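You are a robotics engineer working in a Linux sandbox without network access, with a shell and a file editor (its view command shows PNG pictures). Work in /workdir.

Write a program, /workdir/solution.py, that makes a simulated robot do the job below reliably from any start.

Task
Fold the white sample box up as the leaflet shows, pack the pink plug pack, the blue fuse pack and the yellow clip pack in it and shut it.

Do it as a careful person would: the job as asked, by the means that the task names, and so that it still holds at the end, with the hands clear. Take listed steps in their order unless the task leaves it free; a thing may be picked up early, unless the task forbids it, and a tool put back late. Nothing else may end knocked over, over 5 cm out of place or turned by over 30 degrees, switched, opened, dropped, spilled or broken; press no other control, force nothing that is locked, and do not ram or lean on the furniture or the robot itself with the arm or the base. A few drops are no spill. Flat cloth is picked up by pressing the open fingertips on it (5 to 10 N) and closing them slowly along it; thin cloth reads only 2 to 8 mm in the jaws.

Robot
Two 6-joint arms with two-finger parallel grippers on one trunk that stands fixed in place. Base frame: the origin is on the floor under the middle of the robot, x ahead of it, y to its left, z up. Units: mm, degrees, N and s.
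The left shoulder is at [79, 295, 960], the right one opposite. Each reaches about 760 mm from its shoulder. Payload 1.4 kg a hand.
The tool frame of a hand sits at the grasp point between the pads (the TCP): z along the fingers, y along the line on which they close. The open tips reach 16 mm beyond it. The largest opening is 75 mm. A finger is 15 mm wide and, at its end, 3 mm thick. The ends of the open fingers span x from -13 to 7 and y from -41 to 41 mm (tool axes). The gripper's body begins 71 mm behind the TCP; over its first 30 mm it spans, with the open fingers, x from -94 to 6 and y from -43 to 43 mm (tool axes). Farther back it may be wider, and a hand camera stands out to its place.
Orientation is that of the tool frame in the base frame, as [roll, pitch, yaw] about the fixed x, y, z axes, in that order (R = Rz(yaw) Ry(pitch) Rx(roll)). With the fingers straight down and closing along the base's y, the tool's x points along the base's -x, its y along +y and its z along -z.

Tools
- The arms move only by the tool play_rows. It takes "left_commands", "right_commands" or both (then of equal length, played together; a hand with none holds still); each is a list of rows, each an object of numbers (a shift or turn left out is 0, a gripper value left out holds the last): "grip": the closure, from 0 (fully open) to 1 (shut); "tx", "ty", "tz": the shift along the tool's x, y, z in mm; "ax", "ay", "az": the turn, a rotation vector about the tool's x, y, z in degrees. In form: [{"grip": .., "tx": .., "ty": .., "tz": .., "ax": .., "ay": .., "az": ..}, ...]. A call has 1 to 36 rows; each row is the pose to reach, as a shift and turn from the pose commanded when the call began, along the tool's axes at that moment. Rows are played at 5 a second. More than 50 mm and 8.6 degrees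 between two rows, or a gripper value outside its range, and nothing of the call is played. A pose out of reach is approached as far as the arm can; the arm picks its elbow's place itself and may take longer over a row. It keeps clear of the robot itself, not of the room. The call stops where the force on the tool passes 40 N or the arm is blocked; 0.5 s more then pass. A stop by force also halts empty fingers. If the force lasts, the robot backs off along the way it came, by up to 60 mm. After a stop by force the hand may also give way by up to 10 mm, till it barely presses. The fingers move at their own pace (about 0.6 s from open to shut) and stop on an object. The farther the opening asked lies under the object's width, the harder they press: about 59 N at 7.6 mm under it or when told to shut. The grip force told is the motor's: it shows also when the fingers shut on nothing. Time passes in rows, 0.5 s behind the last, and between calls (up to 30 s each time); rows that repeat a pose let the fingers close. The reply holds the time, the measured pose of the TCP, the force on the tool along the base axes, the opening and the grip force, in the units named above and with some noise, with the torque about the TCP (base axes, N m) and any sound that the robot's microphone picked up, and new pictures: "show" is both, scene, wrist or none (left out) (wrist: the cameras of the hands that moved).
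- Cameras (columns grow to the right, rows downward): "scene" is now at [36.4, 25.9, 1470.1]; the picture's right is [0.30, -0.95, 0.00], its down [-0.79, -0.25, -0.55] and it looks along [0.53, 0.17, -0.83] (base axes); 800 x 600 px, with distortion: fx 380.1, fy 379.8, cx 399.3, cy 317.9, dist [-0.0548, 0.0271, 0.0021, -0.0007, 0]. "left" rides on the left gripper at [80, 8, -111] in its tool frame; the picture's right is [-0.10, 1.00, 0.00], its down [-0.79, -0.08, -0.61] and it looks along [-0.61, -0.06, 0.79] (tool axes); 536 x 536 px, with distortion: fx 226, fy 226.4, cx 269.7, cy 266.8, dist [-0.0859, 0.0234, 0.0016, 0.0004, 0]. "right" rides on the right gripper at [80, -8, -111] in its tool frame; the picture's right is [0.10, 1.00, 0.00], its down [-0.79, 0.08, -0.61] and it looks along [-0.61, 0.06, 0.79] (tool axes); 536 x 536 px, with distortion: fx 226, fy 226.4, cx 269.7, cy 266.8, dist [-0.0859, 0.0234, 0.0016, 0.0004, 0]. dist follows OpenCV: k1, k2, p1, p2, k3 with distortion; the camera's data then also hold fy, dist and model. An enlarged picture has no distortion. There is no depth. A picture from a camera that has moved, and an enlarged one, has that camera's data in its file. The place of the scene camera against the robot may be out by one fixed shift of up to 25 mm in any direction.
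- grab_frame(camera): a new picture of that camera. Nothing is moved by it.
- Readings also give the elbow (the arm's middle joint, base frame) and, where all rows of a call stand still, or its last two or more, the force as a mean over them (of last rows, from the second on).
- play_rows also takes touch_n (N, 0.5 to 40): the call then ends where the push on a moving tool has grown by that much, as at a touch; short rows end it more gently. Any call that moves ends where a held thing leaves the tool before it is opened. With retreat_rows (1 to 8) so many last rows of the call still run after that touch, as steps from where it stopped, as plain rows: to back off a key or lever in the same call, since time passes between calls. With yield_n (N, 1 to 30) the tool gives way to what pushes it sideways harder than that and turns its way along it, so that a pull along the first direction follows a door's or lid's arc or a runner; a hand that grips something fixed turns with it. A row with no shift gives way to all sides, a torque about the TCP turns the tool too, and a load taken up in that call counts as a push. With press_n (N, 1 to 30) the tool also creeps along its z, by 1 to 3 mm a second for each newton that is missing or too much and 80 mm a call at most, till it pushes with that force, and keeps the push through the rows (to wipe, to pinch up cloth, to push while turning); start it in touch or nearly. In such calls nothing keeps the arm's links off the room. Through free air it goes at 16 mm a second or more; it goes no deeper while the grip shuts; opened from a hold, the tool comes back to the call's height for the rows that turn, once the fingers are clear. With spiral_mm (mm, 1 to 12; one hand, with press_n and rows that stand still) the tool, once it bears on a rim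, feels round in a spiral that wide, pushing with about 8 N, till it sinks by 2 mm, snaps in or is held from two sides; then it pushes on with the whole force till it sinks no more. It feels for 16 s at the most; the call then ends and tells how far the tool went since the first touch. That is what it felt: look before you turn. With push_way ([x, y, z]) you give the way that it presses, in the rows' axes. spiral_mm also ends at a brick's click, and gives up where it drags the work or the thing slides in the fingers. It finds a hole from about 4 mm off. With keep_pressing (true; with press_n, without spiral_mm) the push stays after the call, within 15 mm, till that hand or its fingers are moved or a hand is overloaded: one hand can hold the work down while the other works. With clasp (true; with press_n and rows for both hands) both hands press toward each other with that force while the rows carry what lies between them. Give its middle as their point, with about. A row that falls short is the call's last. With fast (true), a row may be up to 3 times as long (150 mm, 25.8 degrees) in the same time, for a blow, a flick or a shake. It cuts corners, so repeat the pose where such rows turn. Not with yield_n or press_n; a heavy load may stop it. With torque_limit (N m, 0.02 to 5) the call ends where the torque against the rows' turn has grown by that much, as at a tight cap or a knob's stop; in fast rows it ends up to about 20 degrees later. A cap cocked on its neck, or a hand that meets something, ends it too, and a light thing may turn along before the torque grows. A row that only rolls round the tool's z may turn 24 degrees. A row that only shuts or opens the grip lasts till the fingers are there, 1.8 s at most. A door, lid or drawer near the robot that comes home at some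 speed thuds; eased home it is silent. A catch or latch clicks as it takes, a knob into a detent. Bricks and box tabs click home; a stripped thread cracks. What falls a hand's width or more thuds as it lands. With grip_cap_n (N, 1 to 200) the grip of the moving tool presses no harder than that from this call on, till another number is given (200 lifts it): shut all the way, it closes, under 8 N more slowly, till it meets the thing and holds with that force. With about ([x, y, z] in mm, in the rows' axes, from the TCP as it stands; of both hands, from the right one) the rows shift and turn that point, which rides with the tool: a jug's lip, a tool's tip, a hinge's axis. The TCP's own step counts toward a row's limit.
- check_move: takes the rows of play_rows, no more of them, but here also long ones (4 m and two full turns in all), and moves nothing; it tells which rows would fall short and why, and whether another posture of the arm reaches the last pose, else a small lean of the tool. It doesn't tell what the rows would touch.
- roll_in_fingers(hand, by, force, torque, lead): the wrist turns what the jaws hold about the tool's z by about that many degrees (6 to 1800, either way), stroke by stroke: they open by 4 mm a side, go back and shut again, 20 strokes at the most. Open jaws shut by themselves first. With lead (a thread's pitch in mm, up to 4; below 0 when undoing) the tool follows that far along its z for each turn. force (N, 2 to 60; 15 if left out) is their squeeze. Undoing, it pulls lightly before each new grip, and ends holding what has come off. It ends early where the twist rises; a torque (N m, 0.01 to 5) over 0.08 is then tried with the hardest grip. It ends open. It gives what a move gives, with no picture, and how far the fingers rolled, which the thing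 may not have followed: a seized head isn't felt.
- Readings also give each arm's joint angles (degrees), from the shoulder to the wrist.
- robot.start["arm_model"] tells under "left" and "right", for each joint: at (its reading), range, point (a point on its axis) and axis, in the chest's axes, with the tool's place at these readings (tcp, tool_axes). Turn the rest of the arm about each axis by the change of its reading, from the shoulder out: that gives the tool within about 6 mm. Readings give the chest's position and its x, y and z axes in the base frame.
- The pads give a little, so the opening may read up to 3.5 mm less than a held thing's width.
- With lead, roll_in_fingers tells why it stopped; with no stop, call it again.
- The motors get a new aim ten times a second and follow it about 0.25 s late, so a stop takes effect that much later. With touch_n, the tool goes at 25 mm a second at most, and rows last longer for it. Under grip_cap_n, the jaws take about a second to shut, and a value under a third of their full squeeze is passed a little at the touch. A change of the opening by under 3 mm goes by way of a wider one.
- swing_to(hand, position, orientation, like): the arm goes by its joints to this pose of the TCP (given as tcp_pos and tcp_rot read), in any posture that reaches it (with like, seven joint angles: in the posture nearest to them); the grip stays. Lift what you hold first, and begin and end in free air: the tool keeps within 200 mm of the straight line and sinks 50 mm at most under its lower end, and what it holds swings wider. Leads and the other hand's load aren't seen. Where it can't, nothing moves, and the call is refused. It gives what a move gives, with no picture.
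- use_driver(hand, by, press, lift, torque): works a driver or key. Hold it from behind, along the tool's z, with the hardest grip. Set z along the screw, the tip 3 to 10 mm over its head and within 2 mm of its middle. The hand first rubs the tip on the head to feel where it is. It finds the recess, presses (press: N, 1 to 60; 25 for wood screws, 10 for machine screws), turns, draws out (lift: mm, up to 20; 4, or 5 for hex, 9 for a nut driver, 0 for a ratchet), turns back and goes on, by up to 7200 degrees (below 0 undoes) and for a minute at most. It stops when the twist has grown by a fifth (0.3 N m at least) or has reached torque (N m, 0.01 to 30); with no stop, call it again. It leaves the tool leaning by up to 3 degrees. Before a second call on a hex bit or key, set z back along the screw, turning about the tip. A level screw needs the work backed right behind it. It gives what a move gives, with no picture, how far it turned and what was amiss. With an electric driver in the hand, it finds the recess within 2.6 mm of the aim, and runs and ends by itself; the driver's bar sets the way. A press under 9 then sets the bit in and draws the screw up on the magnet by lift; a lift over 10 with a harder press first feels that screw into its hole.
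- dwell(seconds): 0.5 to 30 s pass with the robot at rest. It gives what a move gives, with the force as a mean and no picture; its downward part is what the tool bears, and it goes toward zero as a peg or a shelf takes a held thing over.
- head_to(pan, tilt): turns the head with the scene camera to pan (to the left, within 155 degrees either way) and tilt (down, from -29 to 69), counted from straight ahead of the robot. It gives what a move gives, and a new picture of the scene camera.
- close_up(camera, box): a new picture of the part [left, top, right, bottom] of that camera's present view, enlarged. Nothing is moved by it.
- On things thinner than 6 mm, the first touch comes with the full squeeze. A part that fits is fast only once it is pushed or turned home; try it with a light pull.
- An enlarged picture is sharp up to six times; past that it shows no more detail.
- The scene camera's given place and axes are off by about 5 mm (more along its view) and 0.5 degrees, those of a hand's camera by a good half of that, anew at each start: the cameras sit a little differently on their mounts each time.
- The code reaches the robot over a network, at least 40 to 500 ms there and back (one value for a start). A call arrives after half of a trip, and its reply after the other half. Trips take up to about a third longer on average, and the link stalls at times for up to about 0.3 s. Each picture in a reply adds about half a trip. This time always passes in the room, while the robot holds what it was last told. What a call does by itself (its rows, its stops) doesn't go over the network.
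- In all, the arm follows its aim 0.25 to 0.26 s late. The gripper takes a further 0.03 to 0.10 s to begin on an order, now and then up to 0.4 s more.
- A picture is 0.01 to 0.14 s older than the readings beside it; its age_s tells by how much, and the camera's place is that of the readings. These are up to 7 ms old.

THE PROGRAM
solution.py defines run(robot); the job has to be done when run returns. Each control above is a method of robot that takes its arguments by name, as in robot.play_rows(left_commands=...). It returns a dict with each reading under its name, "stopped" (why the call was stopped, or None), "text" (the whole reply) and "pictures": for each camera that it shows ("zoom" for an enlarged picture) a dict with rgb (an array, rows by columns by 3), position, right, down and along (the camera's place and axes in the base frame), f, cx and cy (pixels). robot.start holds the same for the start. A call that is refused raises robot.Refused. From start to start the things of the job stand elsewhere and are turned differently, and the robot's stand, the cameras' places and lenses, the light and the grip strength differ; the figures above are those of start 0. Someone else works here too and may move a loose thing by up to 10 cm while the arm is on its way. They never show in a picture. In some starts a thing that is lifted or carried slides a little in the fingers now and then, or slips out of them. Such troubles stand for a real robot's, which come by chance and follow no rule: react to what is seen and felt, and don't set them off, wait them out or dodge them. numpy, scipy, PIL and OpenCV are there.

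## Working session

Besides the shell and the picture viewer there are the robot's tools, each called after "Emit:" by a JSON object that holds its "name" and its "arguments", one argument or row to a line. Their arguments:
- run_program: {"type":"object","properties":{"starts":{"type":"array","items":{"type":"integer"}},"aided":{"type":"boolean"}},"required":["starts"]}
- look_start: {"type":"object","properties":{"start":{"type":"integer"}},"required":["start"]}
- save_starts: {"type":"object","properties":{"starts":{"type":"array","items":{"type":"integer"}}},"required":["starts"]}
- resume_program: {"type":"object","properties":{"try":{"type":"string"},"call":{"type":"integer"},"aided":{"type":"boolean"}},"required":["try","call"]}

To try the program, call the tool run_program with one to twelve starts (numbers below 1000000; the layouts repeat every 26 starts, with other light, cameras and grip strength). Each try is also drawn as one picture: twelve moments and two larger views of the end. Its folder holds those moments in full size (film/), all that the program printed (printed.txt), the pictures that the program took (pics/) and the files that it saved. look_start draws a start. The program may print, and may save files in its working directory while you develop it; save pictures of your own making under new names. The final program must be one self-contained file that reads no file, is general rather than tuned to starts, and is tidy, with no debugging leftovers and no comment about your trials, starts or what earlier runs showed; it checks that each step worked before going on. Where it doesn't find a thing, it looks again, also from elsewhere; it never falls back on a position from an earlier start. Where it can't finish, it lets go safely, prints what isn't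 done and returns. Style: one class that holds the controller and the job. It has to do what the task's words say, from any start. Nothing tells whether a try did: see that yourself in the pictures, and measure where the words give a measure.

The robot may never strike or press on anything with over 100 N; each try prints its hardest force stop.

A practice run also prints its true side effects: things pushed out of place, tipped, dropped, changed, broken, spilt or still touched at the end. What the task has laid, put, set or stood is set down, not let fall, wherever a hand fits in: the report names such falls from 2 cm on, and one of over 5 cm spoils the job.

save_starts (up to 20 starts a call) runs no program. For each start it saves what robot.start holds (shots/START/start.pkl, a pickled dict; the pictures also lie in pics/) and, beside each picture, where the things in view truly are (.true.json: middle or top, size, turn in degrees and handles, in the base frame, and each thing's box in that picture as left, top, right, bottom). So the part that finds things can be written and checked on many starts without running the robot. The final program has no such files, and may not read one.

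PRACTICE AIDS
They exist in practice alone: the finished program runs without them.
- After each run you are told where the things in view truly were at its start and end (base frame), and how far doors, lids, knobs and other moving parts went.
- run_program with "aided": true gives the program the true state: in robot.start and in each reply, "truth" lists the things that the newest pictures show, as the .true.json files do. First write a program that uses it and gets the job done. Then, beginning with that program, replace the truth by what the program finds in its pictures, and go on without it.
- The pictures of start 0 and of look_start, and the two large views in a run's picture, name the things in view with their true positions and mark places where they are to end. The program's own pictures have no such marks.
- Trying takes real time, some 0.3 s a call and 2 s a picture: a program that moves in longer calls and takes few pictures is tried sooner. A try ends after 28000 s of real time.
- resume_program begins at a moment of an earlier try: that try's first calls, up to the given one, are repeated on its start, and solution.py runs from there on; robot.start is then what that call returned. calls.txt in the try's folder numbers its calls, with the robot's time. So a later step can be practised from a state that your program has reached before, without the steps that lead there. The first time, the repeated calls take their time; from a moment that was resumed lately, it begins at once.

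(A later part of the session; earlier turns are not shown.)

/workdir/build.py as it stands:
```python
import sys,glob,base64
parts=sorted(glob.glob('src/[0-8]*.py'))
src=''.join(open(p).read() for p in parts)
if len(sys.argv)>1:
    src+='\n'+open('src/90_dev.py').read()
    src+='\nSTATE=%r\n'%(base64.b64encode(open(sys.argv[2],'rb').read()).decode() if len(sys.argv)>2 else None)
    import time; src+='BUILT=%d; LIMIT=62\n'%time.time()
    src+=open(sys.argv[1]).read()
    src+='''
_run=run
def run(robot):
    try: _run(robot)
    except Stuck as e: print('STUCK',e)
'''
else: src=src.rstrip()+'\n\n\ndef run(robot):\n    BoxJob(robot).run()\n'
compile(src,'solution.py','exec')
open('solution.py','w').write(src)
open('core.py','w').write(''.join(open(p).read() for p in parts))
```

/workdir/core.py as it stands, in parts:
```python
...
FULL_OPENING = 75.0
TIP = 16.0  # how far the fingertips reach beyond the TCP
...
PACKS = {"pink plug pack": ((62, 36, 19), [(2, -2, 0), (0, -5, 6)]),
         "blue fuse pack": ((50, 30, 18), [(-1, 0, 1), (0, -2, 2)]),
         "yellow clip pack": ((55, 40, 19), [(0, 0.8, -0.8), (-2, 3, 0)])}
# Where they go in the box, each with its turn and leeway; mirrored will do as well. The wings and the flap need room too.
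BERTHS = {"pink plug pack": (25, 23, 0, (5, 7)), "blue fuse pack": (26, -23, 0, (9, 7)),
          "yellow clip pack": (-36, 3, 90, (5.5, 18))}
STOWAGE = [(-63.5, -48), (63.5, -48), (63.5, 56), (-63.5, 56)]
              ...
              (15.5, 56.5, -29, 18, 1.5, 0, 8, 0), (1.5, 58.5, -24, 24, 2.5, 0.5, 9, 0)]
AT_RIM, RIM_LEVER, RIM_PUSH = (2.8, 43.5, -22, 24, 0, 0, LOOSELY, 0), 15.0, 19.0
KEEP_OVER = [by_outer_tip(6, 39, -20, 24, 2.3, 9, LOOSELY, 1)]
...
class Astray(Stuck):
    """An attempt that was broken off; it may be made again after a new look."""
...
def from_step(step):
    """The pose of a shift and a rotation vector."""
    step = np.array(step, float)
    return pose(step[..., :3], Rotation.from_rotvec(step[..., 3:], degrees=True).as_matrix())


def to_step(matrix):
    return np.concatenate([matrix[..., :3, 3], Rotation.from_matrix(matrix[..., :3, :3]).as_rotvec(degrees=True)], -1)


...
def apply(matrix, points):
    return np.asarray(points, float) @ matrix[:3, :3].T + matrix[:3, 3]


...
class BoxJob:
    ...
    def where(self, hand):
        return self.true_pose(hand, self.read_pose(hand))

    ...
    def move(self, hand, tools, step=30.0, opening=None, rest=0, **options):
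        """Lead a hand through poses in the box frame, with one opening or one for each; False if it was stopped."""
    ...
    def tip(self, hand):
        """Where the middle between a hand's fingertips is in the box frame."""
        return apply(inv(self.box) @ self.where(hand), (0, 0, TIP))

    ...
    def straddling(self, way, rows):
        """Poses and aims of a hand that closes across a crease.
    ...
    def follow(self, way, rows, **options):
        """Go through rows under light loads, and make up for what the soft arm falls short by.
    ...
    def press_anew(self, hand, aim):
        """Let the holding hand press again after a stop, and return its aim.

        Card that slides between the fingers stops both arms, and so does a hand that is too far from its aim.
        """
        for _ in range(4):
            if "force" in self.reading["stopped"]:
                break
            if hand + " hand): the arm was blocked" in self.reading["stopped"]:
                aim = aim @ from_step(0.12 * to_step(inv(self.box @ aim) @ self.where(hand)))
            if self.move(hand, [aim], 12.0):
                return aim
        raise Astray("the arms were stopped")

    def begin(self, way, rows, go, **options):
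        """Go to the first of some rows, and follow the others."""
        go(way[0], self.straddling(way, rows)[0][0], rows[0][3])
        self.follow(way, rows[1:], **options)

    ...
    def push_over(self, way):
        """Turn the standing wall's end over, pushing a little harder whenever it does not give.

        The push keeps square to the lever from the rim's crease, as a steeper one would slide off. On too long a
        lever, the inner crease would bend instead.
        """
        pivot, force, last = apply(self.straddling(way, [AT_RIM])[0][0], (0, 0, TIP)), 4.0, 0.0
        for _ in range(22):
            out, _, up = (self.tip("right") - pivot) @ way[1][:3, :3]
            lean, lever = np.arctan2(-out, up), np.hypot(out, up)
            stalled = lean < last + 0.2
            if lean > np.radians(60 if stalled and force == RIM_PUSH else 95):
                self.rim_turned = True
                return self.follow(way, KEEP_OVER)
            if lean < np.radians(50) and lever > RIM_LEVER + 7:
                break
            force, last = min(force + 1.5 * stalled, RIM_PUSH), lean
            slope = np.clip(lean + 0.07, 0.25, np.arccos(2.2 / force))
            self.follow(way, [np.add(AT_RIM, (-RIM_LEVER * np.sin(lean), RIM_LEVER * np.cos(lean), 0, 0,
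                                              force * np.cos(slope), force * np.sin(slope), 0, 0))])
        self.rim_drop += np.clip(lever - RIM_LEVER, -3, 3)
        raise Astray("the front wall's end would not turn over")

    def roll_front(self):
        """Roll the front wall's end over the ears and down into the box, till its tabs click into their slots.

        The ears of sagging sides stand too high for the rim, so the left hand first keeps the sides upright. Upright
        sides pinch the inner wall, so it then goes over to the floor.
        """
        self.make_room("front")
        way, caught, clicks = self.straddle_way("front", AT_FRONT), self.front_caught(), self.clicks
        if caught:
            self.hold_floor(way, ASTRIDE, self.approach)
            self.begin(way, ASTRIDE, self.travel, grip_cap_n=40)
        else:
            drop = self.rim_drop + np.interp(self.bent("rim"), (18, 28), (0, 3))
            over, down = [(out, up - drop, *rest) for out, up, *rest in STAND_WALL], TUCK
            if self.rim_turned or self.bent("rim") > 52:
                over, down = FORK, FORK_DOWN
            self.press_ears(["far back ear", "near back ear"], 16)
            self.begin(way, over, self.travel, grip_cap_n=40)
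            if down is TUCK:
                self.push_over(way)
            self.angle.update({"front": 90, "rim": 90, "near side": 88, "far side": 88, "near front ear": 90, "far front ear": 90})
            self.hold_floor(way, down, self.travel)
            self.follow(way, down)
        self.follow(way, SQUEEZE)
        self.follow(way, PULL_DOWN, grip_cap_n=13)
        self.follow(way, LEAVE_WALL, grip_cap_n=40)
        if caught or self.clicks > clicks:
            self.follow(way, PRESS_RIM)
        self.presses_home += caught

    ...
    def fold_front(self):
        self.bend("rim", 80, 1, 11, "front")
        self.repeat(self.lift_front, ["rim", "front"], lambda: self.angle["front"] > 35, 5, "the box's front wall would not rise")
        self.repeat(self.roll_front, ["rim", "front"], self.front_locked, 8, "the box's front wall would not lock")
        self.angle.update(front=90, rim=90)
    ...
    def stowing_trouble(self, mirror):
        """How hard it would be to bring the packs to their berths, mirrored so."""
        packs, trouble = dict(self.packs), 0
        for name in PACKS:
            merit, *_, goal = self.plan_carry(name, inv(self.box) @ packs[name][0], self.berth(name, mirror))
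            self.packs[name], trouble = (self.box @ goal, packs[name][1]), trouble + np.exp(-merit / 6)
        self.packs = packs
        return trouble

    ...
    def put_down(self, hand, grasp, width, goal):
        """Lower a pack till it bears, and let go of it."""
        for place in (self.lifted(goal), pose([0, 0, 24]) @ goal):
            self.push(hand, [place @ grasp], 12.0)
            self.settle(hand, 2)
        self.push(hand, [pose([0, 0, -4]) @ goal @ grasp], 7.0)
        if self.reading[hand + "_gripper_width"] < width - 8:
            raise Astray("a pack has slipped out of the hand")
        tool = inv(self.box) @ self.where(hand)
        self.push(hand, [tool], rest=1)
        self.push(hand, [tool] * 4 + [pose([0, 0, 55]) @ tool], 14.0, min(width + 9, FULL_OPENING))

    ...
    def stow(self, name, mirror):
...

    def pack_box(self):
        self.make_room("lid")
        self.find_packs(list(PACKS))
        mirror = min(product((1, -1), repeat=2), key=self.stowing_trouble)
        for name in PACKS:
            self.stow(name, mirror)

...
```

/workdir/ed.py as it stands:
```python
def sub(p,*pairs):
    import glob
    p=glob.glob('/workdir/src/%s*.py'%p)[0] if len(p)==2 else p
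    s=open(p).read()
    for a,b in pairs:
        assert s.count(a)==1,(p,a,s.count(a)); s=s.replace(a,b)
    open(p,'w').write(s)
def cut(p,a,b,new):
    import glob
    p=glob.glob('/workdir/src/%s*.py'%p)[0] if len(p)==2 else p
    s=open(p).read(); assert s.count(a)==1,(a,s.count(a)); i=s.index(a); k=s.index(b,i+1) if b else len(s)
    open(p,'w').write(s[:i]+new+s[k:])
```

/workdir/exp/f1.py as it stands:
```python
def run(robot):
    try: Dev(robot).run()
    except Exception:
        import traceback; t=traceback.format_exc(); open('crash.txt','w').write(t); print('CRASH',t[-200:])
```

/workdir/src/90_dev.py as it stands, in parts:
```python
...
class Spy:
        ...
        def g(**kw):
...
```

View /tmp/m.png

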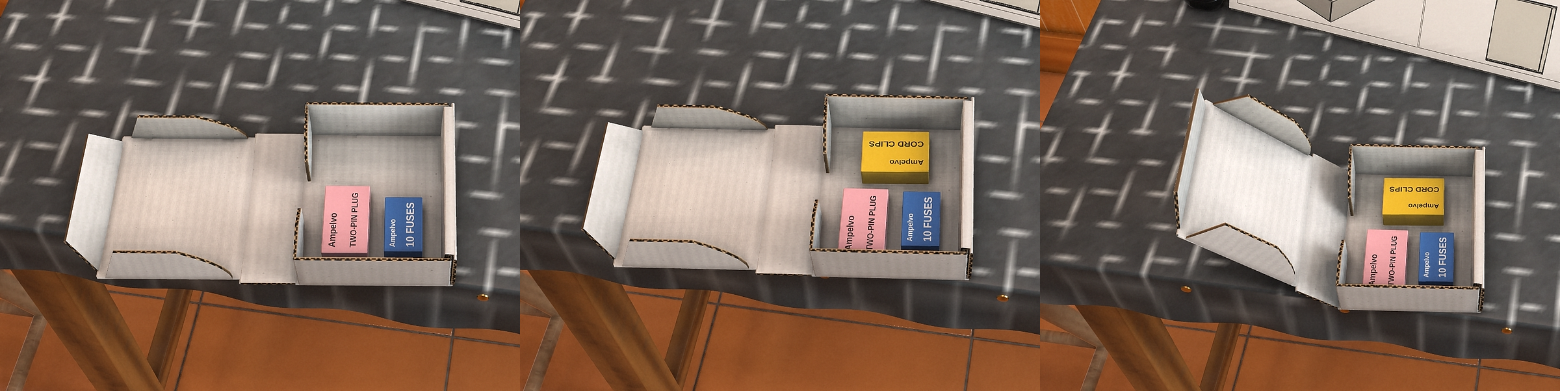

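```bash
cd /workdir; rm -rf src_ctx16; cp -r src src_ctx16; cat > /tmp/e.py <<'E'
from ed import *
sub('00',
 ('(25, 23, 0, (5, 7))','(25, 24, 0, (5, 7))'),('(-36, 3, 90, (5.5, 18))','(-35, -9, 90, (6, 9))'),
 ('LOOSELY, 0), 15.0, 19.0','LOOSELY, 0), 15.0, 17.5'))
cut('50','        Card that slides between','    def begin(','''        Card that slides between the fingers stops both arms, and so does a holding hand that is too far from its aim.
        """
        for _ in range(4):
            if hand + " hand): the arm was blocked" in self.reading["stopped"]:
                aim = aim @ from_step(0.12 * to_step(inv(self.box @ aim) @ self.where(hand)))
            elif "left the tool" not in self.reading["stopped"]:
                break
            if self.move(hand, [aim], 12.0):
                return aim
        raise Astray("the arms were stopped")

''')
cut('50','        The push keeps square','    def roll_front','''        The push keeps square to the lever from the rim's crease, as a steeper one would slide off; on a short lever it is
        flatter, so that the fingertip slides up. On too long a lever, the inner crease would bend instead.
        """
        pivot, force, last = apply(self.straddling(way, [AT_RIM])[0][0], (0, 0, TIP)), 4.0, 0.0
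        for _ in range(16):
            out, _, up = (self.tip("right") - pivot) @ way[1][:3, :3]
            lean, short = np.arctan2(-out, up), RIM_LEVER - np.hypot(out, up)
            if short > 7.5 or (short < -7 and lean < np.radians(50)):
                break
            if lean > np.radians(70 if force == RIM_PUSH else 84):
                self.rim_turned = True
                return self.follow(way, KEEP_OVER)
            force, last = min(force + 1.5 * (lean < last + 0.2), RIM_PUSH), lean
            slope = np.clip(lean + 0.04 - 0.06 * max(short, 0), 0.22, np.arccos(2.2 / force))
            self.follow(way, [np.add(AT_RIM, (-RIM_LEVER * np.sin(lean), RIM_LEVER * np.cos(lean), 0, 0,
                                              force * np.cos(slope), force * np.sin(slope), 0, 0))])
        self.rim_drop -= np.clip(short, -3, 3)
        raise Astray("the front wall's end would not turn over")

''')
sub('50',('self.front_locked, 8,','self.front_locked, 10,'))
sub('60',('min(width + 9, FULL_OPENING))','min(width + 7, FULL_OPENING))'),
 ('''    def pack_box(self):
''','''    def pack_box(self):
        """Stow the packs in turn, and then see that none has been pushed aside by a later one."""
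'''),
 ('''        for name in PACKS:
            self.stow(name, mirror)''','''        for name in [*PACKS, *PACKS]:
            self.stow(name, mirror)'''))
E
PYTHONPATH=$PYTHONPATH:. python3 /tmp/e.py; cat > /tmp/e.py <<'E'
import glob,re,numpy as np
# measured lean/lever against true rim in push_over
for d in sorted(glob.glob('runs/07[89]_*')):
    L=open(d+'/log.txt').read()
    tilt=float(re.findall(r'way front.* (-?\d+)\n',L.split('press 2')[0])[-1])
    a=L.split('press 2')[1]; out=[]
    for st in a.split('follow right')[2:]:
        row=np.array(st.split(']')[0].strip(' [').split(),float)
        if row[2]!=-22 or row[3]!=24: break
        m=re.search(r'# (\d+) +r \[ *(\S+) +(\S+) +(\S+) *\] F .*\] w(\d+)(.*)',st); g=dict(re.findall(r'(\w+)=(-?\d+)',m[6]))
        o=-61.5-float(m[3])-12*.927-2.8; u=float(m[4])+4.5-43.5-min(40*np.sin(np.radians(tilt)),6.5)*np.sin(np.radians(tilt))
        out.append('%s:%.0f@%.0f'%(g.get('rim'),np.hypot(o,u),np.degrees(np.arctan2(-o,u))))
    print(d[5:8],d[14:],' '.join(out[:1]+out[-6:]))
E
python3 /tmp/e.py
```

```text
078 104 8:19@24 15:19@38 16:19@42 21:19@48 38:19@65 68:19@92 72:17@101
078 105 24:19@34 34:19@46 43:20@56 66:20@77 70:18@82 80:18@90 99:20@111
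078 106 7:21@29 13:21@41 19:21@49 48:22@70 70:21@87 73:20@90 97:21@109
078 107 11:17@29 22:17@50 38:18@65 55:17@79 70:17@90 81:18@100 98:19@113
078 108 10:18@28 16:15@42 18:15@47 39:17@66 67:16@90 70:16@94 87:16@107
078 110 11:17@22 19:17@38 34:17@54 43:16@67 66:16@88 70:16@96 73:16@101
078 111 9:18@26 18:18@46 31:19@58 42:18@68 66:17@85 70:17@94 88:18@109
078 112 9:19@25 16:19@39 23:19@45 31:19@52 52:19@71 70:17@87 85:17@103
078 113 16:18@31 22:15@45 24:16@50 30:16@58 68:19@87 77:18@93 98:20@110
078 114 7:17@25 12:18@37 14:18@41 24:19@51 41:18@67 69:18@90 96:18@111
078 115 12:18@28 17:19@36 20:19@42 35:19@58 46:18@67 70:17@88 88:27@96
078 83 6:31@32 15:27@71 15:25@76 15:25@78 15:24@77 15:23@77 15:23@77
079 107 20:19@33 20:8@69 20:6@72 20:6@77 20:6@76 20:5@76 20:5@76
079 109 9:20@33 11:20@39 14:20@46 17:20@55 24:19@61 52:20@87 69:20@104
079 116 26:18@35 31:18@41 36:18@48 43:18@57 64:19@77 70:18@84 91:19@103
079 130 6:17@21 15:18@38 20:18@44 38:18@60 67:17@86 71:15@94 93:16@110
079 131 24:20@33 34:20@48 46:21@59 68:21@78 71:20@82 85:19@90 99:20@107
079 132 10:20@27 13:20@34 18:20@42 30:21@54 44:20@64 69:21@87 78:20@95
079 133 14:19@29 18:19@38 24:20@47 50:20@69 68:18@86 71:18@90 99:24@114
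079 134 7:18@29 8:18@33 10:18@39 14:18@50 18:18@57 31:18@71 68:19@102
079 136 10:18@25 13:18@34 16:18@40 24:19@51 36:19@63 69:20@88 93:19@111
079 139 20:16@33 19:7@72 20:7@79 20:6@87 20:6@90 20:6@90 20:6@90
079 141 10:16@27 12:16@34 14:16@37 19:16@47 24:15@55 44:15@73 70:15@100
079 83 11:19@26 26:19@51 46:19@69 70:18@92 73:18@94 82:25@86 76:24@70
```

```bash
cd /workdir; sed -i 's/short < -7 and/short < -8.5 and/' src/50_front.py; cat src/15_room.py src/25_look.py src/35_shift.py src/40_fold.py
```

```text
    # ---------------------------------------------------------------- keeping clear

    @staticmethod
    def finger_balls(opening):
        """Balls (x, y, z, radius in the tool frame) that fill the two fingers."""
        balls = []
        for back in (1.4, 5, 10, 16, 23, 31, 40, 50, 61, 74):
            radius = np.interp(back, (0, 28, 55, 75), (1.35, 3.3, 8.5, 12))
            edge = np.interp(back, (0, 61, 72), (-6, -66, -92))
            for x in np.linspace(7 - radius, edge + radius, 3 + int(back / 14)):
                balls += [(x, s * (opening / 2 + radius), 16 - back, radius) for s in (-1, 1)]
        return np.array(balls)

    def bulk(self, hand, tools, opening):
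        """Centres and radii of balls that fill a hand and its forearm, for tool poses in the box frame."""
        balls = [(x, y, -86, 17) for x in (-79, -56, -32, -9) for y in (-28, 0, 28)]
        balls += [(-44, 0, -115, 31), (-44, 0, -140, 31), (-44, 0, -166, 36), (88, 9 if hand == "left" else -9, -122, 20)]
        balls = np.vstack([self.finger_balls(opening), balls, [(x, 0, -128, 11) for x in range(-5, 70, 17)]])
        centres = moved_by(tools, balls[:, :3])
        q = np.radians(self.inverse(hand, inv(self.arm_base[hand]) @ self.box @ tools))[..., None, :]
        upper, fore, wrist = q[..., 1], q[..., 1] + q[..., 2] - np.radians(ELBOW_BEND), q[..., 1:4].sum(-1)
        along, down, out, radii = np.array([(1, 1, 45, 36), (1, 0.5, 35, 32), (1, 0, 0, 46), (0.8, 0, 0, 46), (0.6, 0, 0, 48),
                                            (0.4, 0, 0, 52), (0.2, 0, 0, 60), (0, 0, 0, 70)]).T
        reach = (SHOULDER_OUT + UPPER_ARM * np.sin(upper) + along * FOREARM * np.sin(fore)
                 + down * WRIST_LINK * np.sin(wrist) - out * np.cos(wrist))
        up = (UPPER_ARM * np.cos(upper) + along * FOREARM * np.cos(fore)
              + down * WRIST_LINK * np.cos(wrist) + out * np.sin(wrist))
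        arm = self.shoulder[hand] + np.stack([reach * np.cos(q[..., 0]), reach * np.sin(q[..., 0]), up], -1)
        return np.concatenate([centres, apply(inv(self.box) @ self.arm_base[hand], arm)], -2), np.r_[balls[:, 3], radii]

    @staticmethod
    def gap(one, other):
        """The least distance between two sets of balls; the first may hold many poses."""
        (a, ra), (b, rb) = one, other
        squares = (a ** 2).sum(-1)[..., None] + (b ** 2).sum(-1) - 2 * a @ b.T
        return (np.sqrt(np.maximum(squares, 0)) - rb - ra[:, None]).min((-1, -2))

    def panel_pose(self, name, angles=None):
        """What takes a panel from the flat blank to its place in the box frame.

        The rim's angle is the mean of its two creases', which give way by turns as it is rolled over.
        """
        parent, point, axis, _ = PANELS[name]
        if parent is None:
            return pose()
        crease = pose([*point, CARD / 2], turn("z", np.degrees(np.arctan2(axis[1], axis[0]))))
        angle = {**self.angle, **(angles or {})}["rim" if name == "inner" else name]
        angle += {"rim": 1, "inner": -1}.get(name, 0) * np.interp(angle, (0, 15, 33, 57), (0, -5, 17, 0))
        return self.panel_pose(parent, angles) @ crease @ pose(rotation=turn("x", angle)) @ inv(crease)

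    def box_points(self, angles=None):
        """Points along the edges of all panels, in the box frame."""
        return np.vstack([apply(self.panel_pose(n, angles), self.rim_points(tuple(p[3]), 8.0)[0]) for n, p in PANELS.items()])

    def pack_gap(self, points, names=PACKS):
        """How far points of the box frame are from the nearest of some packs."""
        gaps = [norm(np.maximum(abs(apply(inv(place) @ self.box, points)) - size / 2, 0), axis=-1)
                for name, (place, size) in self.packs.items() if name in names]
        return np.min(gaps + [np.full(points.shape[:-1], np.inf)], 0)

    def card_gap(self, bulk, names=PANELS, angles=None):
        """The least distance from a hand's balls to some panels."""
        gaps = []
        for name in names:
            local = apply(inv(self.panel_pose(name, angles)), bulk[0])
            gaps.append(np.hypot(np.maximum(outside(PANELS[name][3], local), 0), local[..., 2] - CARD / 2) - CARD / 2 - bulk[1])
        return np.min(gaps, (0, -1))

    def world_gap(self, bulk):
        """The least distance from a hand's balls to the robot's trunk and to what stands around the box."""
        centres, radii = apply(self.box, bulk[0]), bulk[1]
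        base = apply(self.table, centres)
        trunk = np.hypot(np.maximum(base[..., 0] - TRUNK_FRONT, 0), np.maximum(base[..., 2] - TRUNK_TOP, 0))
        clutter = np.interp(norm(centres[..., :2], axis=-1), (150, 160, 290, 300), (0, 20, 20, 65))
        above = np.where(radii > 10, centres[..., 2] - clutter, np.inf)
        behind = -apply(inv(self.leaflet @ pose(rotation=turn("y", LEAFLET_LEAN))), centres)[..., 0]
        return (np.min([trunk, above, behind], 0) - radii).min(-1)

    def other_gap(self, hand, bulk):
        """The least distance from a hand's balls to the other hand, as it stands and as it is aimed."""
        hand = other(hand)
        return np.min([self.gap(bulk, self.bulk(hand, inv(self.box) @ tool, self.opening[hand]))
                       for tool in (self.where(hand), self.aim(hand))], 0)

    def reach_room(self, hand, tools):
        """How much room the joints have at poses in the box frame, weighed like a distance."""
        joints = self.joints_for(hand, self.box @ tools)
        rooms, bend = 3 * np.minimum(joints - JOINT_LOW, JOINT_HIGH - joints), np.radians(joints[..., 2] - ELBOW_BEND)
        rooms[..., 2] = (UPPER_ARM + FOREARM) / 8 * bend * abs(bend) - 10
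        return rooms.min(-1)

    def hand_room(self, hand, tools, opening):
        """How much room a hand has at some poses, in its joints and among what stands around."""
        return np.minimum(self.reach_room(hand, tools) - 3, self.world_gap(self.bulk(hand, tools, opening)))

    def travel(self, hand, goal, opening, within=2.5):
        """Go up, over the box and the other hand, and down to a pose in the box frame."""
        if self.holder == hand:
            self.let_up(hand)
        if hand in self.unsure or norm((self.aim(hand) - self.where(hand))[:3, 3]) > 12:
            self.regain(hand)
        start, frame = inv(self.box) @ self.aim(hand), inv(self.box) @ self.arm_base[hand]
        parked = self.inverse(hand, PARKED[hand]) + self.joint_error[hand]
        ways, height = [], max(self.box_points()[:, 2].max(), 20) + 55
        for detour in (0.0, 0.3, 0.6, 1.0):
            ends = [pose([0, 0, max(0, height - p[2, 3])]) @ p for p in (start, goal)]
            a, b = self.within_range(self.inverse(hand, inv(frame) @ ends), 2)
            t = np.linspace(0, 1, 2 + int((abs(a - b).max() + detour * abs(a - parked).max()) / 14))[:, None]
            way = frame @ self.forward(hand, a + (b - a) * t + 4 * t * (1 - t) * detour * (parked - (a + b) / 2))
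            bulk = self.bulk(hand, way, max(opening, self.opening[hand]))
            gaps = np.min([self.world_gap(bulk), self.other_gap(hand, bulk) - 10, self.card_gap(bulk)], 0)
            ways.append((min(gaps.min(), gaps[0] - 2, gaps[-1] - 2, 15), -detour, list(way)))
        way = max(ways, key=lambda w: w[:2])[2] + [goal]
        self.push(hand, way, 40.0, [self.opening[hand]] + [opening] * (len(way) - 1))
        self.settle(hand, within)

    def park(self, hand):
        if norm(self.command[hand][:3, 3] - PARKED[hand][:3, 3]) > 30:
            self.travel(hand, inv(self.box) @ self.true_pose(hand, PARKED[hand]), self.opening[hand], np.inf)

    def clear_hands(self):
        """Let go of whatever is gripped and park both hands, the holding one last."""
        for hand in sorted(HANDS, key=lambda h: h == self.holder) * 3:
            width = self.reading[hand + "_gripper_width"]
            try:
                if width > self.opening[hand] + 2:
                    self.move(hand, [], opening=min(width + 12, FULL_OPENING), rest=3)
                self.park(hand)
            except (Astray, self.robot.Refused) as why:
                print("Parking again:", why)

    # ---------------------------------------------------------------- seeing the box as it is folded

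    @staticmethod
    @cache
    def slab(name):
        """The planes that bound a panel, and which of them are white: all but the cut edges."""
        planes = np.insert(borders(PANELS[name][3]), 2, 0, 1)
        creases = [(*p[1], 0, 1) for n, p in PANELS.items() if name in (n, p[0])]
        white = abs(planes @ np.transpose(creases)).min(1) < 0.1
        return np.vstack([planes, (0, 0, 1, -CARD), (0, 0, -1, 0)]), np.r_[white, True, True]

    def shade(self, eye, points, frames, reach=np.inf):
        """What the rays from an eye through some points meet first: cut edge, background, steep or level face.

        With a reach of 1 the rays end at the points.
        """
        rays, nearest, shades = points - eye, np.full(len(points), reach), np.full(len(points), BACKGROUND)
        for name, frame in frames.items():
            planes, white = self.slab(name)
            planes = planes @ inv(frame)
            rate = planes[:, :3] @ rays.T + 1e-9
            far = -(planes @ [*eye, 1])[:, None] / rate
            enter = np.where(rate < 0, far, -np.inf)
            hit = enter.max(0) < np.minimum(np.where(rate > 0, far, np.inf).min(0), nearest)
            kinds = np.where(white, np.where(planes[:, 2] > 0.75, LEVEL, STEEP), CUT)
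            nearest[hit], shades[hit] = enter.max(0)[hit], kinds[enter[:, hit].argmax(0)]
        return shades

    def box_edges(self, view, span, angles=None, names=PANELS):
        """Pairs of points some pixels to the light and to the dark side of the edges in view, and which surely show."""
        picture, camera = view
        eye, pairs = apply(inv(self.box), camera[:3, 3]), []
        frames = {n: self.panel_pose(n, angles) for n in PANELS}
        for name, height in product(names, (0, CARD)):
            points, normals = self.rim_points(tuple(PANELS[name][3]), 2.5 + span / 2)
            points, along = apply(frames[name], points + [0, 0, height]), np.cross([0, 0, 1], normals) @ frames[name][:3, :3].T
            across = unit(np.cross(along, points - eye)) * norm(points - eye, axis=1)[:, None] * span / picture["f"]
            pairs.append(np.stack([points + across, points - across], 1))
        pairs = np.vstack(pairs)
        pixels = self.project(picture, camera, apply(self.box, pairs[:, 0]))
        seen = ((pixels > 0) & (pixels < picture["rgb"].shape[1::-1])).all(1) & ~self.behind_own_hand(picture, pixels)
        pairs = pairs[seen]
        close = 0.52 * pairs + 0.48 * pairs[:, ::-1]
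        shades = self.shade(eye, np.reshape([pairs, close], (-1, 3)), frames).reshape(2, -1, 2)
        pairs, (light, dark) = np.vstack([pairs, pairs[:, ::-1]]), np.hstack([shades, shades[..., ::-1]]).T
        edge = (light.min(1) >= STEEP) & (dark.max(1) <= BACKGROUND)
        return pairs[edge], (light - dark).min(1)[edge] > 1, light.min(1)[edge] == STEEP

    @staticmethod
    def balanced(picture):
        """A picture's colours, with the white card at 1."""
        rgb = np.asarray(picture["rgb"], np.float32)
        light, lightest = (rgb[rgb.min(2) >= level] for level in np.percentile(rgb.min(2), (80, 94)))
        return rgb / np.median(light / light.mean(1, keepdims=True), 0) / lightest.mean()

    def agreement(self, view, span, pairs, shaded=False):
        """From -1 to 1, how clearly a picture is light at the first and dark at the second point of each pair.

        Where the card may lie in shade, a change of tint will do as well.
        """
        picture, camera = view
        if span not in picture:
            colours = self.balanced(picture)
            grey = np.maximum(1.8 * colours.min(2) - 0.8 * colours.max(2), 0)
            grey, red, blue = (cv2.GaussianBlur(c, (0, 0), 0.2 + span / 3) for c in (grey, colours[..., 0], colours[..., 2]))
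            picture[span] = np.log(grey + 0.3) / 0.4, np.log((red + 0.1) / (blue + 0.1)) / 0.25
        pixels = self.project(picture, inv(self.box) @ camera, pairs)
        lighter = self.sample(picture[span][0], pixels) @ [1, -1]
        if np.any(shaded):
            lighter = np.where(shaded, np.maximum(lighter, abs(self.sample(picture[span][1], pixels) @ [1, -1])), lighter)
        return np.tanh(lighter)

    def fit_box(self, view, reach, angles=None, names=PANELS, spans=(8, 4, 2, 1.5, 1.5)):
        """The shift of the box on the table, within some reach, that suits a picture best, and how well it suits.

        The search goes from coarse to fine, and follows the best few shifts up.
        """
        best, step = np.zeros((1, 3)), min(reach, 6.0)
        for span in spans:
            pairs, sure, steep = (a[::1 + int(reach / 40)] for a in self.box_edges(view, span, angles, names))
            pairs, sure, steep = (a[sure | (span > 3)] for a in (pairs, sure, steep))
            places = step * np.arange(-int(reach / step), int(reach / step) + 1)
            tries = (best[:, None] + list(product(places, places, places[abs(places) < 100]))).reshape(-1, 3)
            shifts, weights = pose(tries * [1, 1, 0], turn("z", 0.4 * tries[:, 2])), np.where(sure, 1, 0.5)
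            scores = np.hstack([self.agreement(view, span, moved_by(some[:, None], pairs), steep & ~sure) @ weights
                                for some in np.array_split(shifts, 1 + len(shifts) // 500)]) / max(weights.sum(), 20)
            order = np.argsort(0.015 * np.log1p(norm(tries, axis=1)) - scores)
            best, reach, step = tries[order[:int(span ** 1.5)]], step, step / 2.2
        return shifts[order[0]], scores[order[0]]

    def evidence(self, views, span, angles=None, names=PANELS):
        """How much some pictures speak for each point on the edges of some panels, and how much of an edge it stands for."""
        parts = []
        for view in views:
            pairs, sure, steep = self.box_edges(view, span, angles, names)
            pixels, seen = self.project(*view, apply(self.box, pairs)), self.agreement(view, span, pairs, steep) - 0.3
            marks = np.c_[pixels.mean(1), 8 * unit(pixels[:, 0] - pixels[:, 1])]
            crowd = np.maximum(1 - cdist(marks, marks) / 10, 0).sum(1)
            parts.append([np.where(seen > 0, seen, np.maximum(seen, -0.4) * np.where(sure, 2.2, 0.5)), 1 / crowd])
        return np.hstack(parts)

    def fit_angles(self, views, span, choices):
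        """Set some panels to those of some angles that suit some pictures best."""
        def merit(angles):
            return np.dot(*self.evidence(views, span, angles)) - 0.02 * sum(abs(a - self.angle[n]) for n, a in angles.items())

        possible = [np.unique(np.minimum(angles, MOST_BEND.get(name, 180))) for name, angles in choices.items()]
        self.angle.update(max((dict(zip(choices, angles)) for angles in product(*possible)), key=merit))

    @staticmethod
    def rides_on(name, panels):
< truncated lines 243-316 >
...ravel to a pose at the box, and make sure that nobody has moved the box meanwhile."""
        self.travel(hand, goal, opening)
        shift, score = self.fit_box(self.hand_view(hand), 3, spans=(3, 2, 1.5))
        if score < 0.5 or apart(goal, shift @ goal) > 6:
            before = self.box
            self.look()
            if apart(before, self.box) > 3:
                raise Astray("the box has moved")
            self.travel(hand, goal, opening)

    def attempt(self, act, panels):
        """Act as far as it goes, and look at some panels."""
        try:
            act()
        except (Astray, self.robot.Refused) as why:
            print("Broke an attempt off:", why)
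        self.look(*panels)

    def repeat(self, act, panels, done, tries, failure):
        """Make attempts till a step is done."""
        setbacks = 0
        for _ in range(tries):
            if done():
                return
            self.setbacks, before = setbacks, dict(self.angle)
            self.attempt(act, panels)
            setbacks += not panels or self.angle[panels[0]] < before[panels[0]] + 6
        if failure and not done():
            raise Stuck(failure)

    def whims(self, count):
        """Numbers to add to the merits of some plans, so that another plan is chosen after a setback."""
        return np.random.default_rng(self.setbacks).uniform(0, min(5 * self.setbacks, 25), count)

    # ---------------------------------------------------------------- bringing the box within reach

    def ground_room(self, points):
        """How much room a fingertip has at points of the box frame: beside the packs, and where the table surely is."""
        on_table = 2 * (-4 - outside(self.ground, apply(self.box, points)))
        return np.minimum(np.where(points[..., 2] > 0, np.inf, on_table), self.pack_gap(points) - 9)

    def step_room(self, step, shifts):
        """How much room the hands would have for a step after each of some shifts of the box."""
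        if step in PINCHES:
            width, places = PINCHES[step]
            rows = [(-2, FULL_OPENING, 0, PINCH_PUSH, PINCH_PULL, 0), (26, 30, 0, PINCH_PUSH, PINCH_PULL, 0)]
            return np.max([self.pinch_room((hand, shifts @ self.crease_frame(step, along), flip, tilt), 70 - width, rows)[1].min(-1)
                           for hand, along, flip, tilt in product(HANDS, places[-2:], (1, -1), TILTS)], 0)
        if step.endswith(" ear"):
            courses = self.ear_courses(step)[1]
            best = courses[np.argsort(-self.ear_room(step, courses))[:4]]
            return np.max([self.ear_room(step, shifts[:, None] @ course) for course in best], 0) - 2
        strokes, spots = STRADDLES[step]
        rooms = [np.max([self.straddle_room((hand, shifts @ self.crease_frame(panel), flip, tilt), rows) - 0.2 * abs(tilt)
                         for tilt in range(-32, 33, 8)], 0) for (hand, panel, flip), rows in strokes.items()]
        return np.min(rooms + [self.ground_room(moved_by(shifts, spots)).min(-1)], 0)

    def shift_costs(self, shifts):
        """What speaks against each of some shifts of the box; the first of them is none.

        The box may hang over the table's edge, and nudge a pack that surely stays on the table.
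        """
        stages = np.stack([shifts, from_step(to_step(shifts) / 2)])
        edges = moved_by(self.box @ stages, self.box_points()[::2])
        toward_robot = self.ground - 300 * self.leaflet[:3, 0]
        within = 6 - outside(np.vstack([self.ground, toward_robot]), edges).max((0, 2))
        before_trunk = apply(self.table, edges)[..., 0].min((0, 2)) - TRUNK_FRONT
        borne = -35 - outside(self.ground, moved_by(self.box @ shifts, [(0, -30, 0), (0, 75, 0)])).max(1)
        rooms, steps = np.transpose([within, before_trunk, borne]), abs(to_step(shifts))
        costs = np.where((rooms < np.minimum(rooms[0], 0)).any(1), np.inf, 0.04 * norm(steps[:, :2], axis=1) + 0.1 * steps[:, 5])
        for name, (place, _) in self.packs.items():
            nudged = self.pack_gap(apply(inv(self.box), edges), [name]).min((0, 2))
            stays = outside(self.ground, (self.box @ shifts @ inv(self.box) @ place)[:, :3, 3]) < -22
            costs += np.where(nudged < min(4, max(nudged[0], 0.1)), np.where(stays, 9, np.inf), 0)
        return np.r_[0, costs[1:]]

    def best_shift(self, steps):
        """The least shift of the box that makes room for a step and, if it can, for those that follow."""
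        x, y, yaw = (np.r_[0, a.ravel()] for a in np.meshgrid(range(-132, 73, 12), range(-120, 76, 15), range(-36, 37, 6)))
        shifts = pose(np.c_[x, y, 0 * x], turn("z", yaw))
        costs = self.shift_costs(shifts)
        shifts, costs = shifts[costs < np.inf], costs[costs < np.inf]
        first, *later = (self.step_room(step, shifts) for step in steps)
        merits = np.minimum(first, 10) + 3 * np.minimum(first, 5) + 0.4 * sum(np.clip(room, -15, 8) for room in later)
        best = np.argsort(costs - merits)[:12]
        return shifts[max(best, key=lambda k: merits[k] - costs[k] + (k > 0) * 2 * min(self.side_grip(shifts[k])[0], 0))]

    def side_grip(self, shift):
        """The best way to hold a side from above through a shift: its merit, hand and pose."""
        plans = []
        for side, hand, y, flip, tilt in product(("near side", "far side"), HANDS, (0, 20, -20), (1, -1), TILTS):
            sign = np.sign(PANELS[side][1][0])
            grasp = placed(apply(self.panel_pose(side), (101 * sign, y, CARD / 2)), turn("y", sign * (90 - self.angle[side]))
                           @ turn("x", tilt) @ turn("z", 90 * flip) @ DOWN, (0, 0, 8))
            ends = np.array([grasp @ pose([0, 0, -35]), grasp, shift @ grasp, shift @ grasp @ pose([0, 0, -50])])
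            if self.angle[side] >= 45:
                room = min(self.reach_room(hand, ends).min(), self.world_gap(self.bulk(hand, ends, 30)).min(), 20)
                plans.append((room - 0.2 * abs(tilt) - 0.1 * abs(y) + 3 * (hand == "left") - 2 * sign, hand, grasp))
        return max(plans, key=lambda p: p[0])

    def slide_box(self, shift):
        """Take the box by a side and slide it over the table."""
        if apart(shift, pose()) > 1:
            _, hand, grasp = self.side_grip(shift)
            self.approach(hand, grasp @ pose([0, 0, -35]), 34)
            self.push(hand, [grasp], 10.0)
            self.push(hand, [], opening=0, rest=4, grip_cap_n=30)
            self.push(hand, [pose([0, 0, 2]) @ shift @ grasp], 6.0, rest=1)
            self.box = self.box @ shift
            self.settle(hand, 4)
            self.push(hand, [grasp] * 4 + [grasp @ pose([0, 0, -50])], 15.0, 34)

    def make_room(self, *steps):
        """Slide the box, if need be, to where the hands have room for the first of some steps."""
        setbacks = self.setbacks
        self.repeat(lambda: self.slide_box(self.best_shift(steps)), [],
                    lambda: self.angle["near side"] < 45 or self.step_room(steps[0], pose()[None])[0] > 0, 3, None)
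        self.setbacks = setbacks

    # ---------------------------------------------------------------- folding a panel with one hand

    @staticmethod
    def crease_frame(panel, along=0.0):
        """A frame on the table under a panel's crease, with x toward its free edge."""
        _, point, axis, _ = PANELS[panel]
        return pose([*point, 0], turn("z", np.degrees(np.arctan2(axis[0], -axis[1])))) @ pose([0, along, 0])

    def pinch_poses(self, way, inset, rows, most=MOST_GIVE):
        """Poses and aims of a hand whose inner fingertip stands on the card, inset from a crease.

        A row holds the inward roll, the opening, the tip's height over the card, the push down, the pull inward
        and the share of the push that the outer fingertip bears.
        """
        hand, crease, flip, tilt = way
        roll, opening, height, down, inward, share = np.array(rows, float).T
        upright, zero = turn("x", tilt) @ turn("z", 90 * flip) @ DOWN, 0 * roll
        inner = np.c_[zero + np.clip(-40 * upright[2, 0], -6, 7), flip * opening / 2, zero + TIP]
        lift = CARD + height + 2 * np.sin(np.radians(np.maximum(roll, 0)))
        tools = crease[..., None, :, :] @ placed(np.c_[zero - inset, zero, lift], turn("y", -roll) @ upright, inner)
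        forces = np.c_[-inward, zero, -down] @ inv(crease[..., :3, :3])
        return tools, self.pushing(hand, tools, forces, inner - np.outer(share * flip * opening, [0, 1, 0]), most)

    def pinch_room(self, way, inset, rows):
        """The poses of a pinch, and how much room the arm has at each."""
        tools, aims = self.pinch_poses(way, inset, rows, PASSING_GIVE)
        tips = self.ground_room(moved_by(way[1], [(-inset, 0, 0), (FULL_OPENING - inset + 2, 0, 1)])).min(-1, keepdims=True)
        return tools, np.minimum(np.minimum(self.reach_room(way[0], tools) - 3, self.reach_room(way[0], aims)), tips)

    def pinch_strength(self, way, inset):
        """The share of a pinch's usual forces that the soft arm can bring up."""
        tools, aims = self.pinch_poses(way, inset, [(0, FULL_OPENING, 0, PINCH_PUSH, PINCH_PULL, 0)], np.inf)
        return min(1.0, 0.85 * PASSING_GIVE / norm((aims - tools)[0, :3, 3]))

    @staticmethod
    def pinched_angle(width, inset, roll, opening):
        """How far a panel is bent when the outer finger bears on it."""
        beyond = opening - inset * np.cos(np.radians(roll)) - CARD / 2
        if beyond > 0:
            return roll + np.degrees(np.arccos(min(beyond / width, 1)))
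        return roll + 90 + np.degrees(np.arctan2(-beyond, inset * np.sin(np.radians(roll)) + CARD))

    def plan_pinch(self, panel, inset, openings):
        """How far a pinch can roll, and the hand, place, way round and tilt that suit it best."""
        rolls, ears_count = np.arange(-2, 31, 4), panel != "rim" and self.angle["far back ear"] > 45
        others = [n for n in self.raised() if (ears_count if n.endswith(" ear") else not self.rides_on(n, [panel]))]
        rows = [(r, openings[int(r > 10)], 0, PINCH_PUSH, PINCH_PULL, 0) for r in rolls]
        best = (-np.inf, 0, None)
        choices = list(product(TILTS, HANDS, enumerate(PINCHES[panel][1]), (1, -1)))
        for (tilt, hand, (rank, along), flip), whim in zip(choices, self.whims(len(choices))):
            way = hand, self.crease_frame(panel, along), flip, tilt
            heading = (inv(self.box @ way[1]) @ self.where(hand))[1, 0]
            bonus = whim + 3 * (hand == "left") - flip * heading - 0.7 * rank - 0.25 * abs(tilt - 22 * flip * (panel == "rim"))
            if 35 + bonus <= best[0]:
                continue
            tools, room = self.pinch_room(way, inset, rows)
            if room[0] > 0:
                bulk = self.bulk(hand, tools, openings[1])
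                room = np.min([room, self.world_gap(bulk) - 3] + [self.card_gap(bulk, [n]) - 3 for n in others], 0)
            top = rolls[np.cumprod(room > 0) > 0].max(initial=-99)
            score = min(top, 30) + min(room[0], 20) / 4 + bonus + 20 * (self.pinch_strength(way, inset) - 1)
            if score > best[0]:
                best = (score, top, way)
        return best[1:]

    def pinch(self, panel, goal, seconds, vigour):
        """Stand one fingertip beside a crease, take the panel's edge with the other, and roll and close the hand.

        The edge slides up the pad, and lets the jaws close, only once the panel stands steeply between them.
        """
        width, bent = PINCHES[panel][0], max(self.bent(panel), 0)
        rise = np.sin(np.radians(bent))
        edge = width * np.cos(np.radians(bent)) + CARD / 2 * rise
        inset = min(FULL_OPENING - 5 - edge, width + 6)
        span, wide, push = inset + edge, FULL_OPENING, vigour * np.interp(bent, (20, 50), (PINCH_PUSH, 17))
        top, way = self.plan_pinch(panel, inset, (span, span - 10 - 40 * rise))
        if top < 14:
            raise Astray("the box's %s is out of reach" % panel)

        def aims_for(rows, most=MOST_GIVE):
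            return list(self.pinch_poses(way, inset, rows, most)[1])

        steep = np.degrees(np.arcsin(min(rise + inset / width * np.sin(np.radians(top)), 1)))
        jammed = inset * np.cos(np.radians(top)) + width * np.cos(np.radians(steep))
        shut = max((w for w in range(4, 66) if self.pinched_angle(width, inset, top, w) >= goal), default=4)
        hand, shut = way[0], max(shut, (jammed - 9) * (steep < 32))
        likely = np.interp(steep, (35, 62), (max(jammed, shut), shut))
        above, *landing = self.pinch_poses(way, inset - 4.5, [(-2.3, wide, z, 0, 0, 0) for z in (12 + width * rise, 4, 0, -4, -9)])[0]
        self.approach(hand, above, wide)
        self.push(hand, landing + aims_for([(-2.3, wide, 0, 0.8 * push, 2, 0.35)]), 12.0)

        rolls, pull = np.linspace(3, top, 2 + int(top / 8)), vigour * PINCH_PULL * np.interp(bent, (15, 30), (1, 0.6))
        rows = [(-2.3, span, 0, push, pull * t, 0.45 - 0.3 * t) for t in (0.4, 0.6, 0.7, 0.8, 0.9, 1)]
        rows += [(r, max(span - r * (0.3 + 0.8 * rise), likely), 0, push, np.interp(r, (10, 25), (pull, 4)), -0.1) for r in rolls]
        aims = aims_for(rows, np.r_[[MOST_GIVE] * 5, np.interp([0, *rolls], (10, 25), (PASSING_GIVE, 125))][:, None])
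        aims += aims_for([(top, max(likely, shut + 8), 0, push, 2, 0)] * 6)
        grip = PINCH_GRIP * min(vigour, self.pinch_strength(way, inset))
        release = aims_for([(top, w, 0, down, 0, 0) for w, down in (((likely + wide) / 2, 16), (wide, 14), (wide, 12), (wide, 8), (wide, 0))])
        if steep > 66:
            self.push(hand, aims + aims_for([(top, shut, 0, 14, 2, 0)], 70), 40.0, shut, grip_cap_n=grip)
            self.wait(seconds)
            self.push(hand, release, 40.0, wide)
        else:
            aims += aims[-1:] * (MOST_ROWS - len(self.rows_for(hand, aims + release, 40.0, 0)[0]))
            self.push(hand, aims + release, 40.0, [shut] * len(aims) + [wide] * len(release), grip_cap_n=grip)
        self.push(hand, aims_for([(top - 8, wide, 15, 0, 0, 0), (0, wide, 65, 0, 0, 0)]))

    def bent(self, panel):
        """How far a panel is bent; the narrow rim counts with both its creases."""
        return self.angle[panel] * (1 + (panel == "rim"))

    def bend(self, panel, goal, seconds, enough, *later):
        """Bend a panel toward one angle, for some seconds, till it springs back no farther than to another.

        When it falls just short a little less will do, and from the second time on it is bent farther. After each stop
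        by force the hand pushes less.
        """
        def act():
            close.append(self.bent(panel) > 0.9 * enough)
            self.make_room(panel, *later)
            self.pinch(panel, goal + 4 * sum(close[:-1]), seconds, max(0.9 ** (self.stops - stops), 0.7))

        close, stops = [], self.stops
        self.repeat(act, [panel], lambda: self.bent(panel) >= enough * 0.98 ** sum(close), 16,
                    "the box's %s would not fold up" % panel)
```

```bash
cd /workdir; python3 build.py exp/f1.py; (OMP_NUM_THREADS=1 OPENBLAS_NUM_THREADS=1 timeout 500 python3 dry2.py 0 5 2>&1 | tail -4 &  OMP_NUM_THREADS=1 OPENBLAS_NUM_THREADS=1 timeout 500 python3 dry2.py 12 9 2>&1 | tail -4; wait); python3 build.py; wc solution.py; awk 'length>130' solution.py | wc -l; python3 -m pyflakes solution.py 2>&1 | head; tail -5 solution.py; cp solution.py final_080.py
```

```text
0: NS43 (NS top22 l0) FS-11 SLIDE[-36, -105, 0] >20 FS20 FBE57 NBE51 FFE39 NFE37 rim46 front12 tilt8 front12 tilt8 NW52 FW39 flap172 lid-9 SLIDE[0, -30, 0] >20 p7l b-5l y2l tilt24 tilt-32 tilt24 tilt-32 || end [416. 100. -24.] edge+50 51s sim999 
5: NS111 FS95 FBE56 NBE44 FFE14 NFE38 rim56 front9 tilt32 front9 tilt32 NW68 FW106 flap124 lid-7 SLIDE[-12, -15, 0] >11 p9l b-6r y2l tilt32 tilt-8 tilt32 tilt-8 || end [399. 160.  12.] edge+93 48s sim970 
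12: NS52 FS3 FBE41 NBE63 FFE7 NFE38 rim31 front-6 SLIDE[-12, -15, 12] >15 tilt32 front15 tilt32 NW73 FW74 flap155 lid2 p9l b2l y4l tilt32 tilt-8 tilt32 tilt-8 || end [496. 128.  13.] edge+113 48s sim1035 
9: NS54 FS18 FBE43 NBE54 FFE-71 SLIDE[-72, -30, 0] SLIDE[0, 15, -6] >7 NFE43 rim11 front14 tilt24 front14 tilt24 NW-37 SLIDE[0, 0, -12] >24 NW24 FW54 flap153 lid16 p-4l b-4r y1r tilt32 tilt-8 tilt32 tilt-8 || end [479. 107.   8.] edge+69 56s sim1020 
  1963  14617 114510 solution.py
6
python3.13: No module named pyflakes
        print("The box is folded, packed and shut.")


def run(robot):
    BoxJob(robot).run()
```

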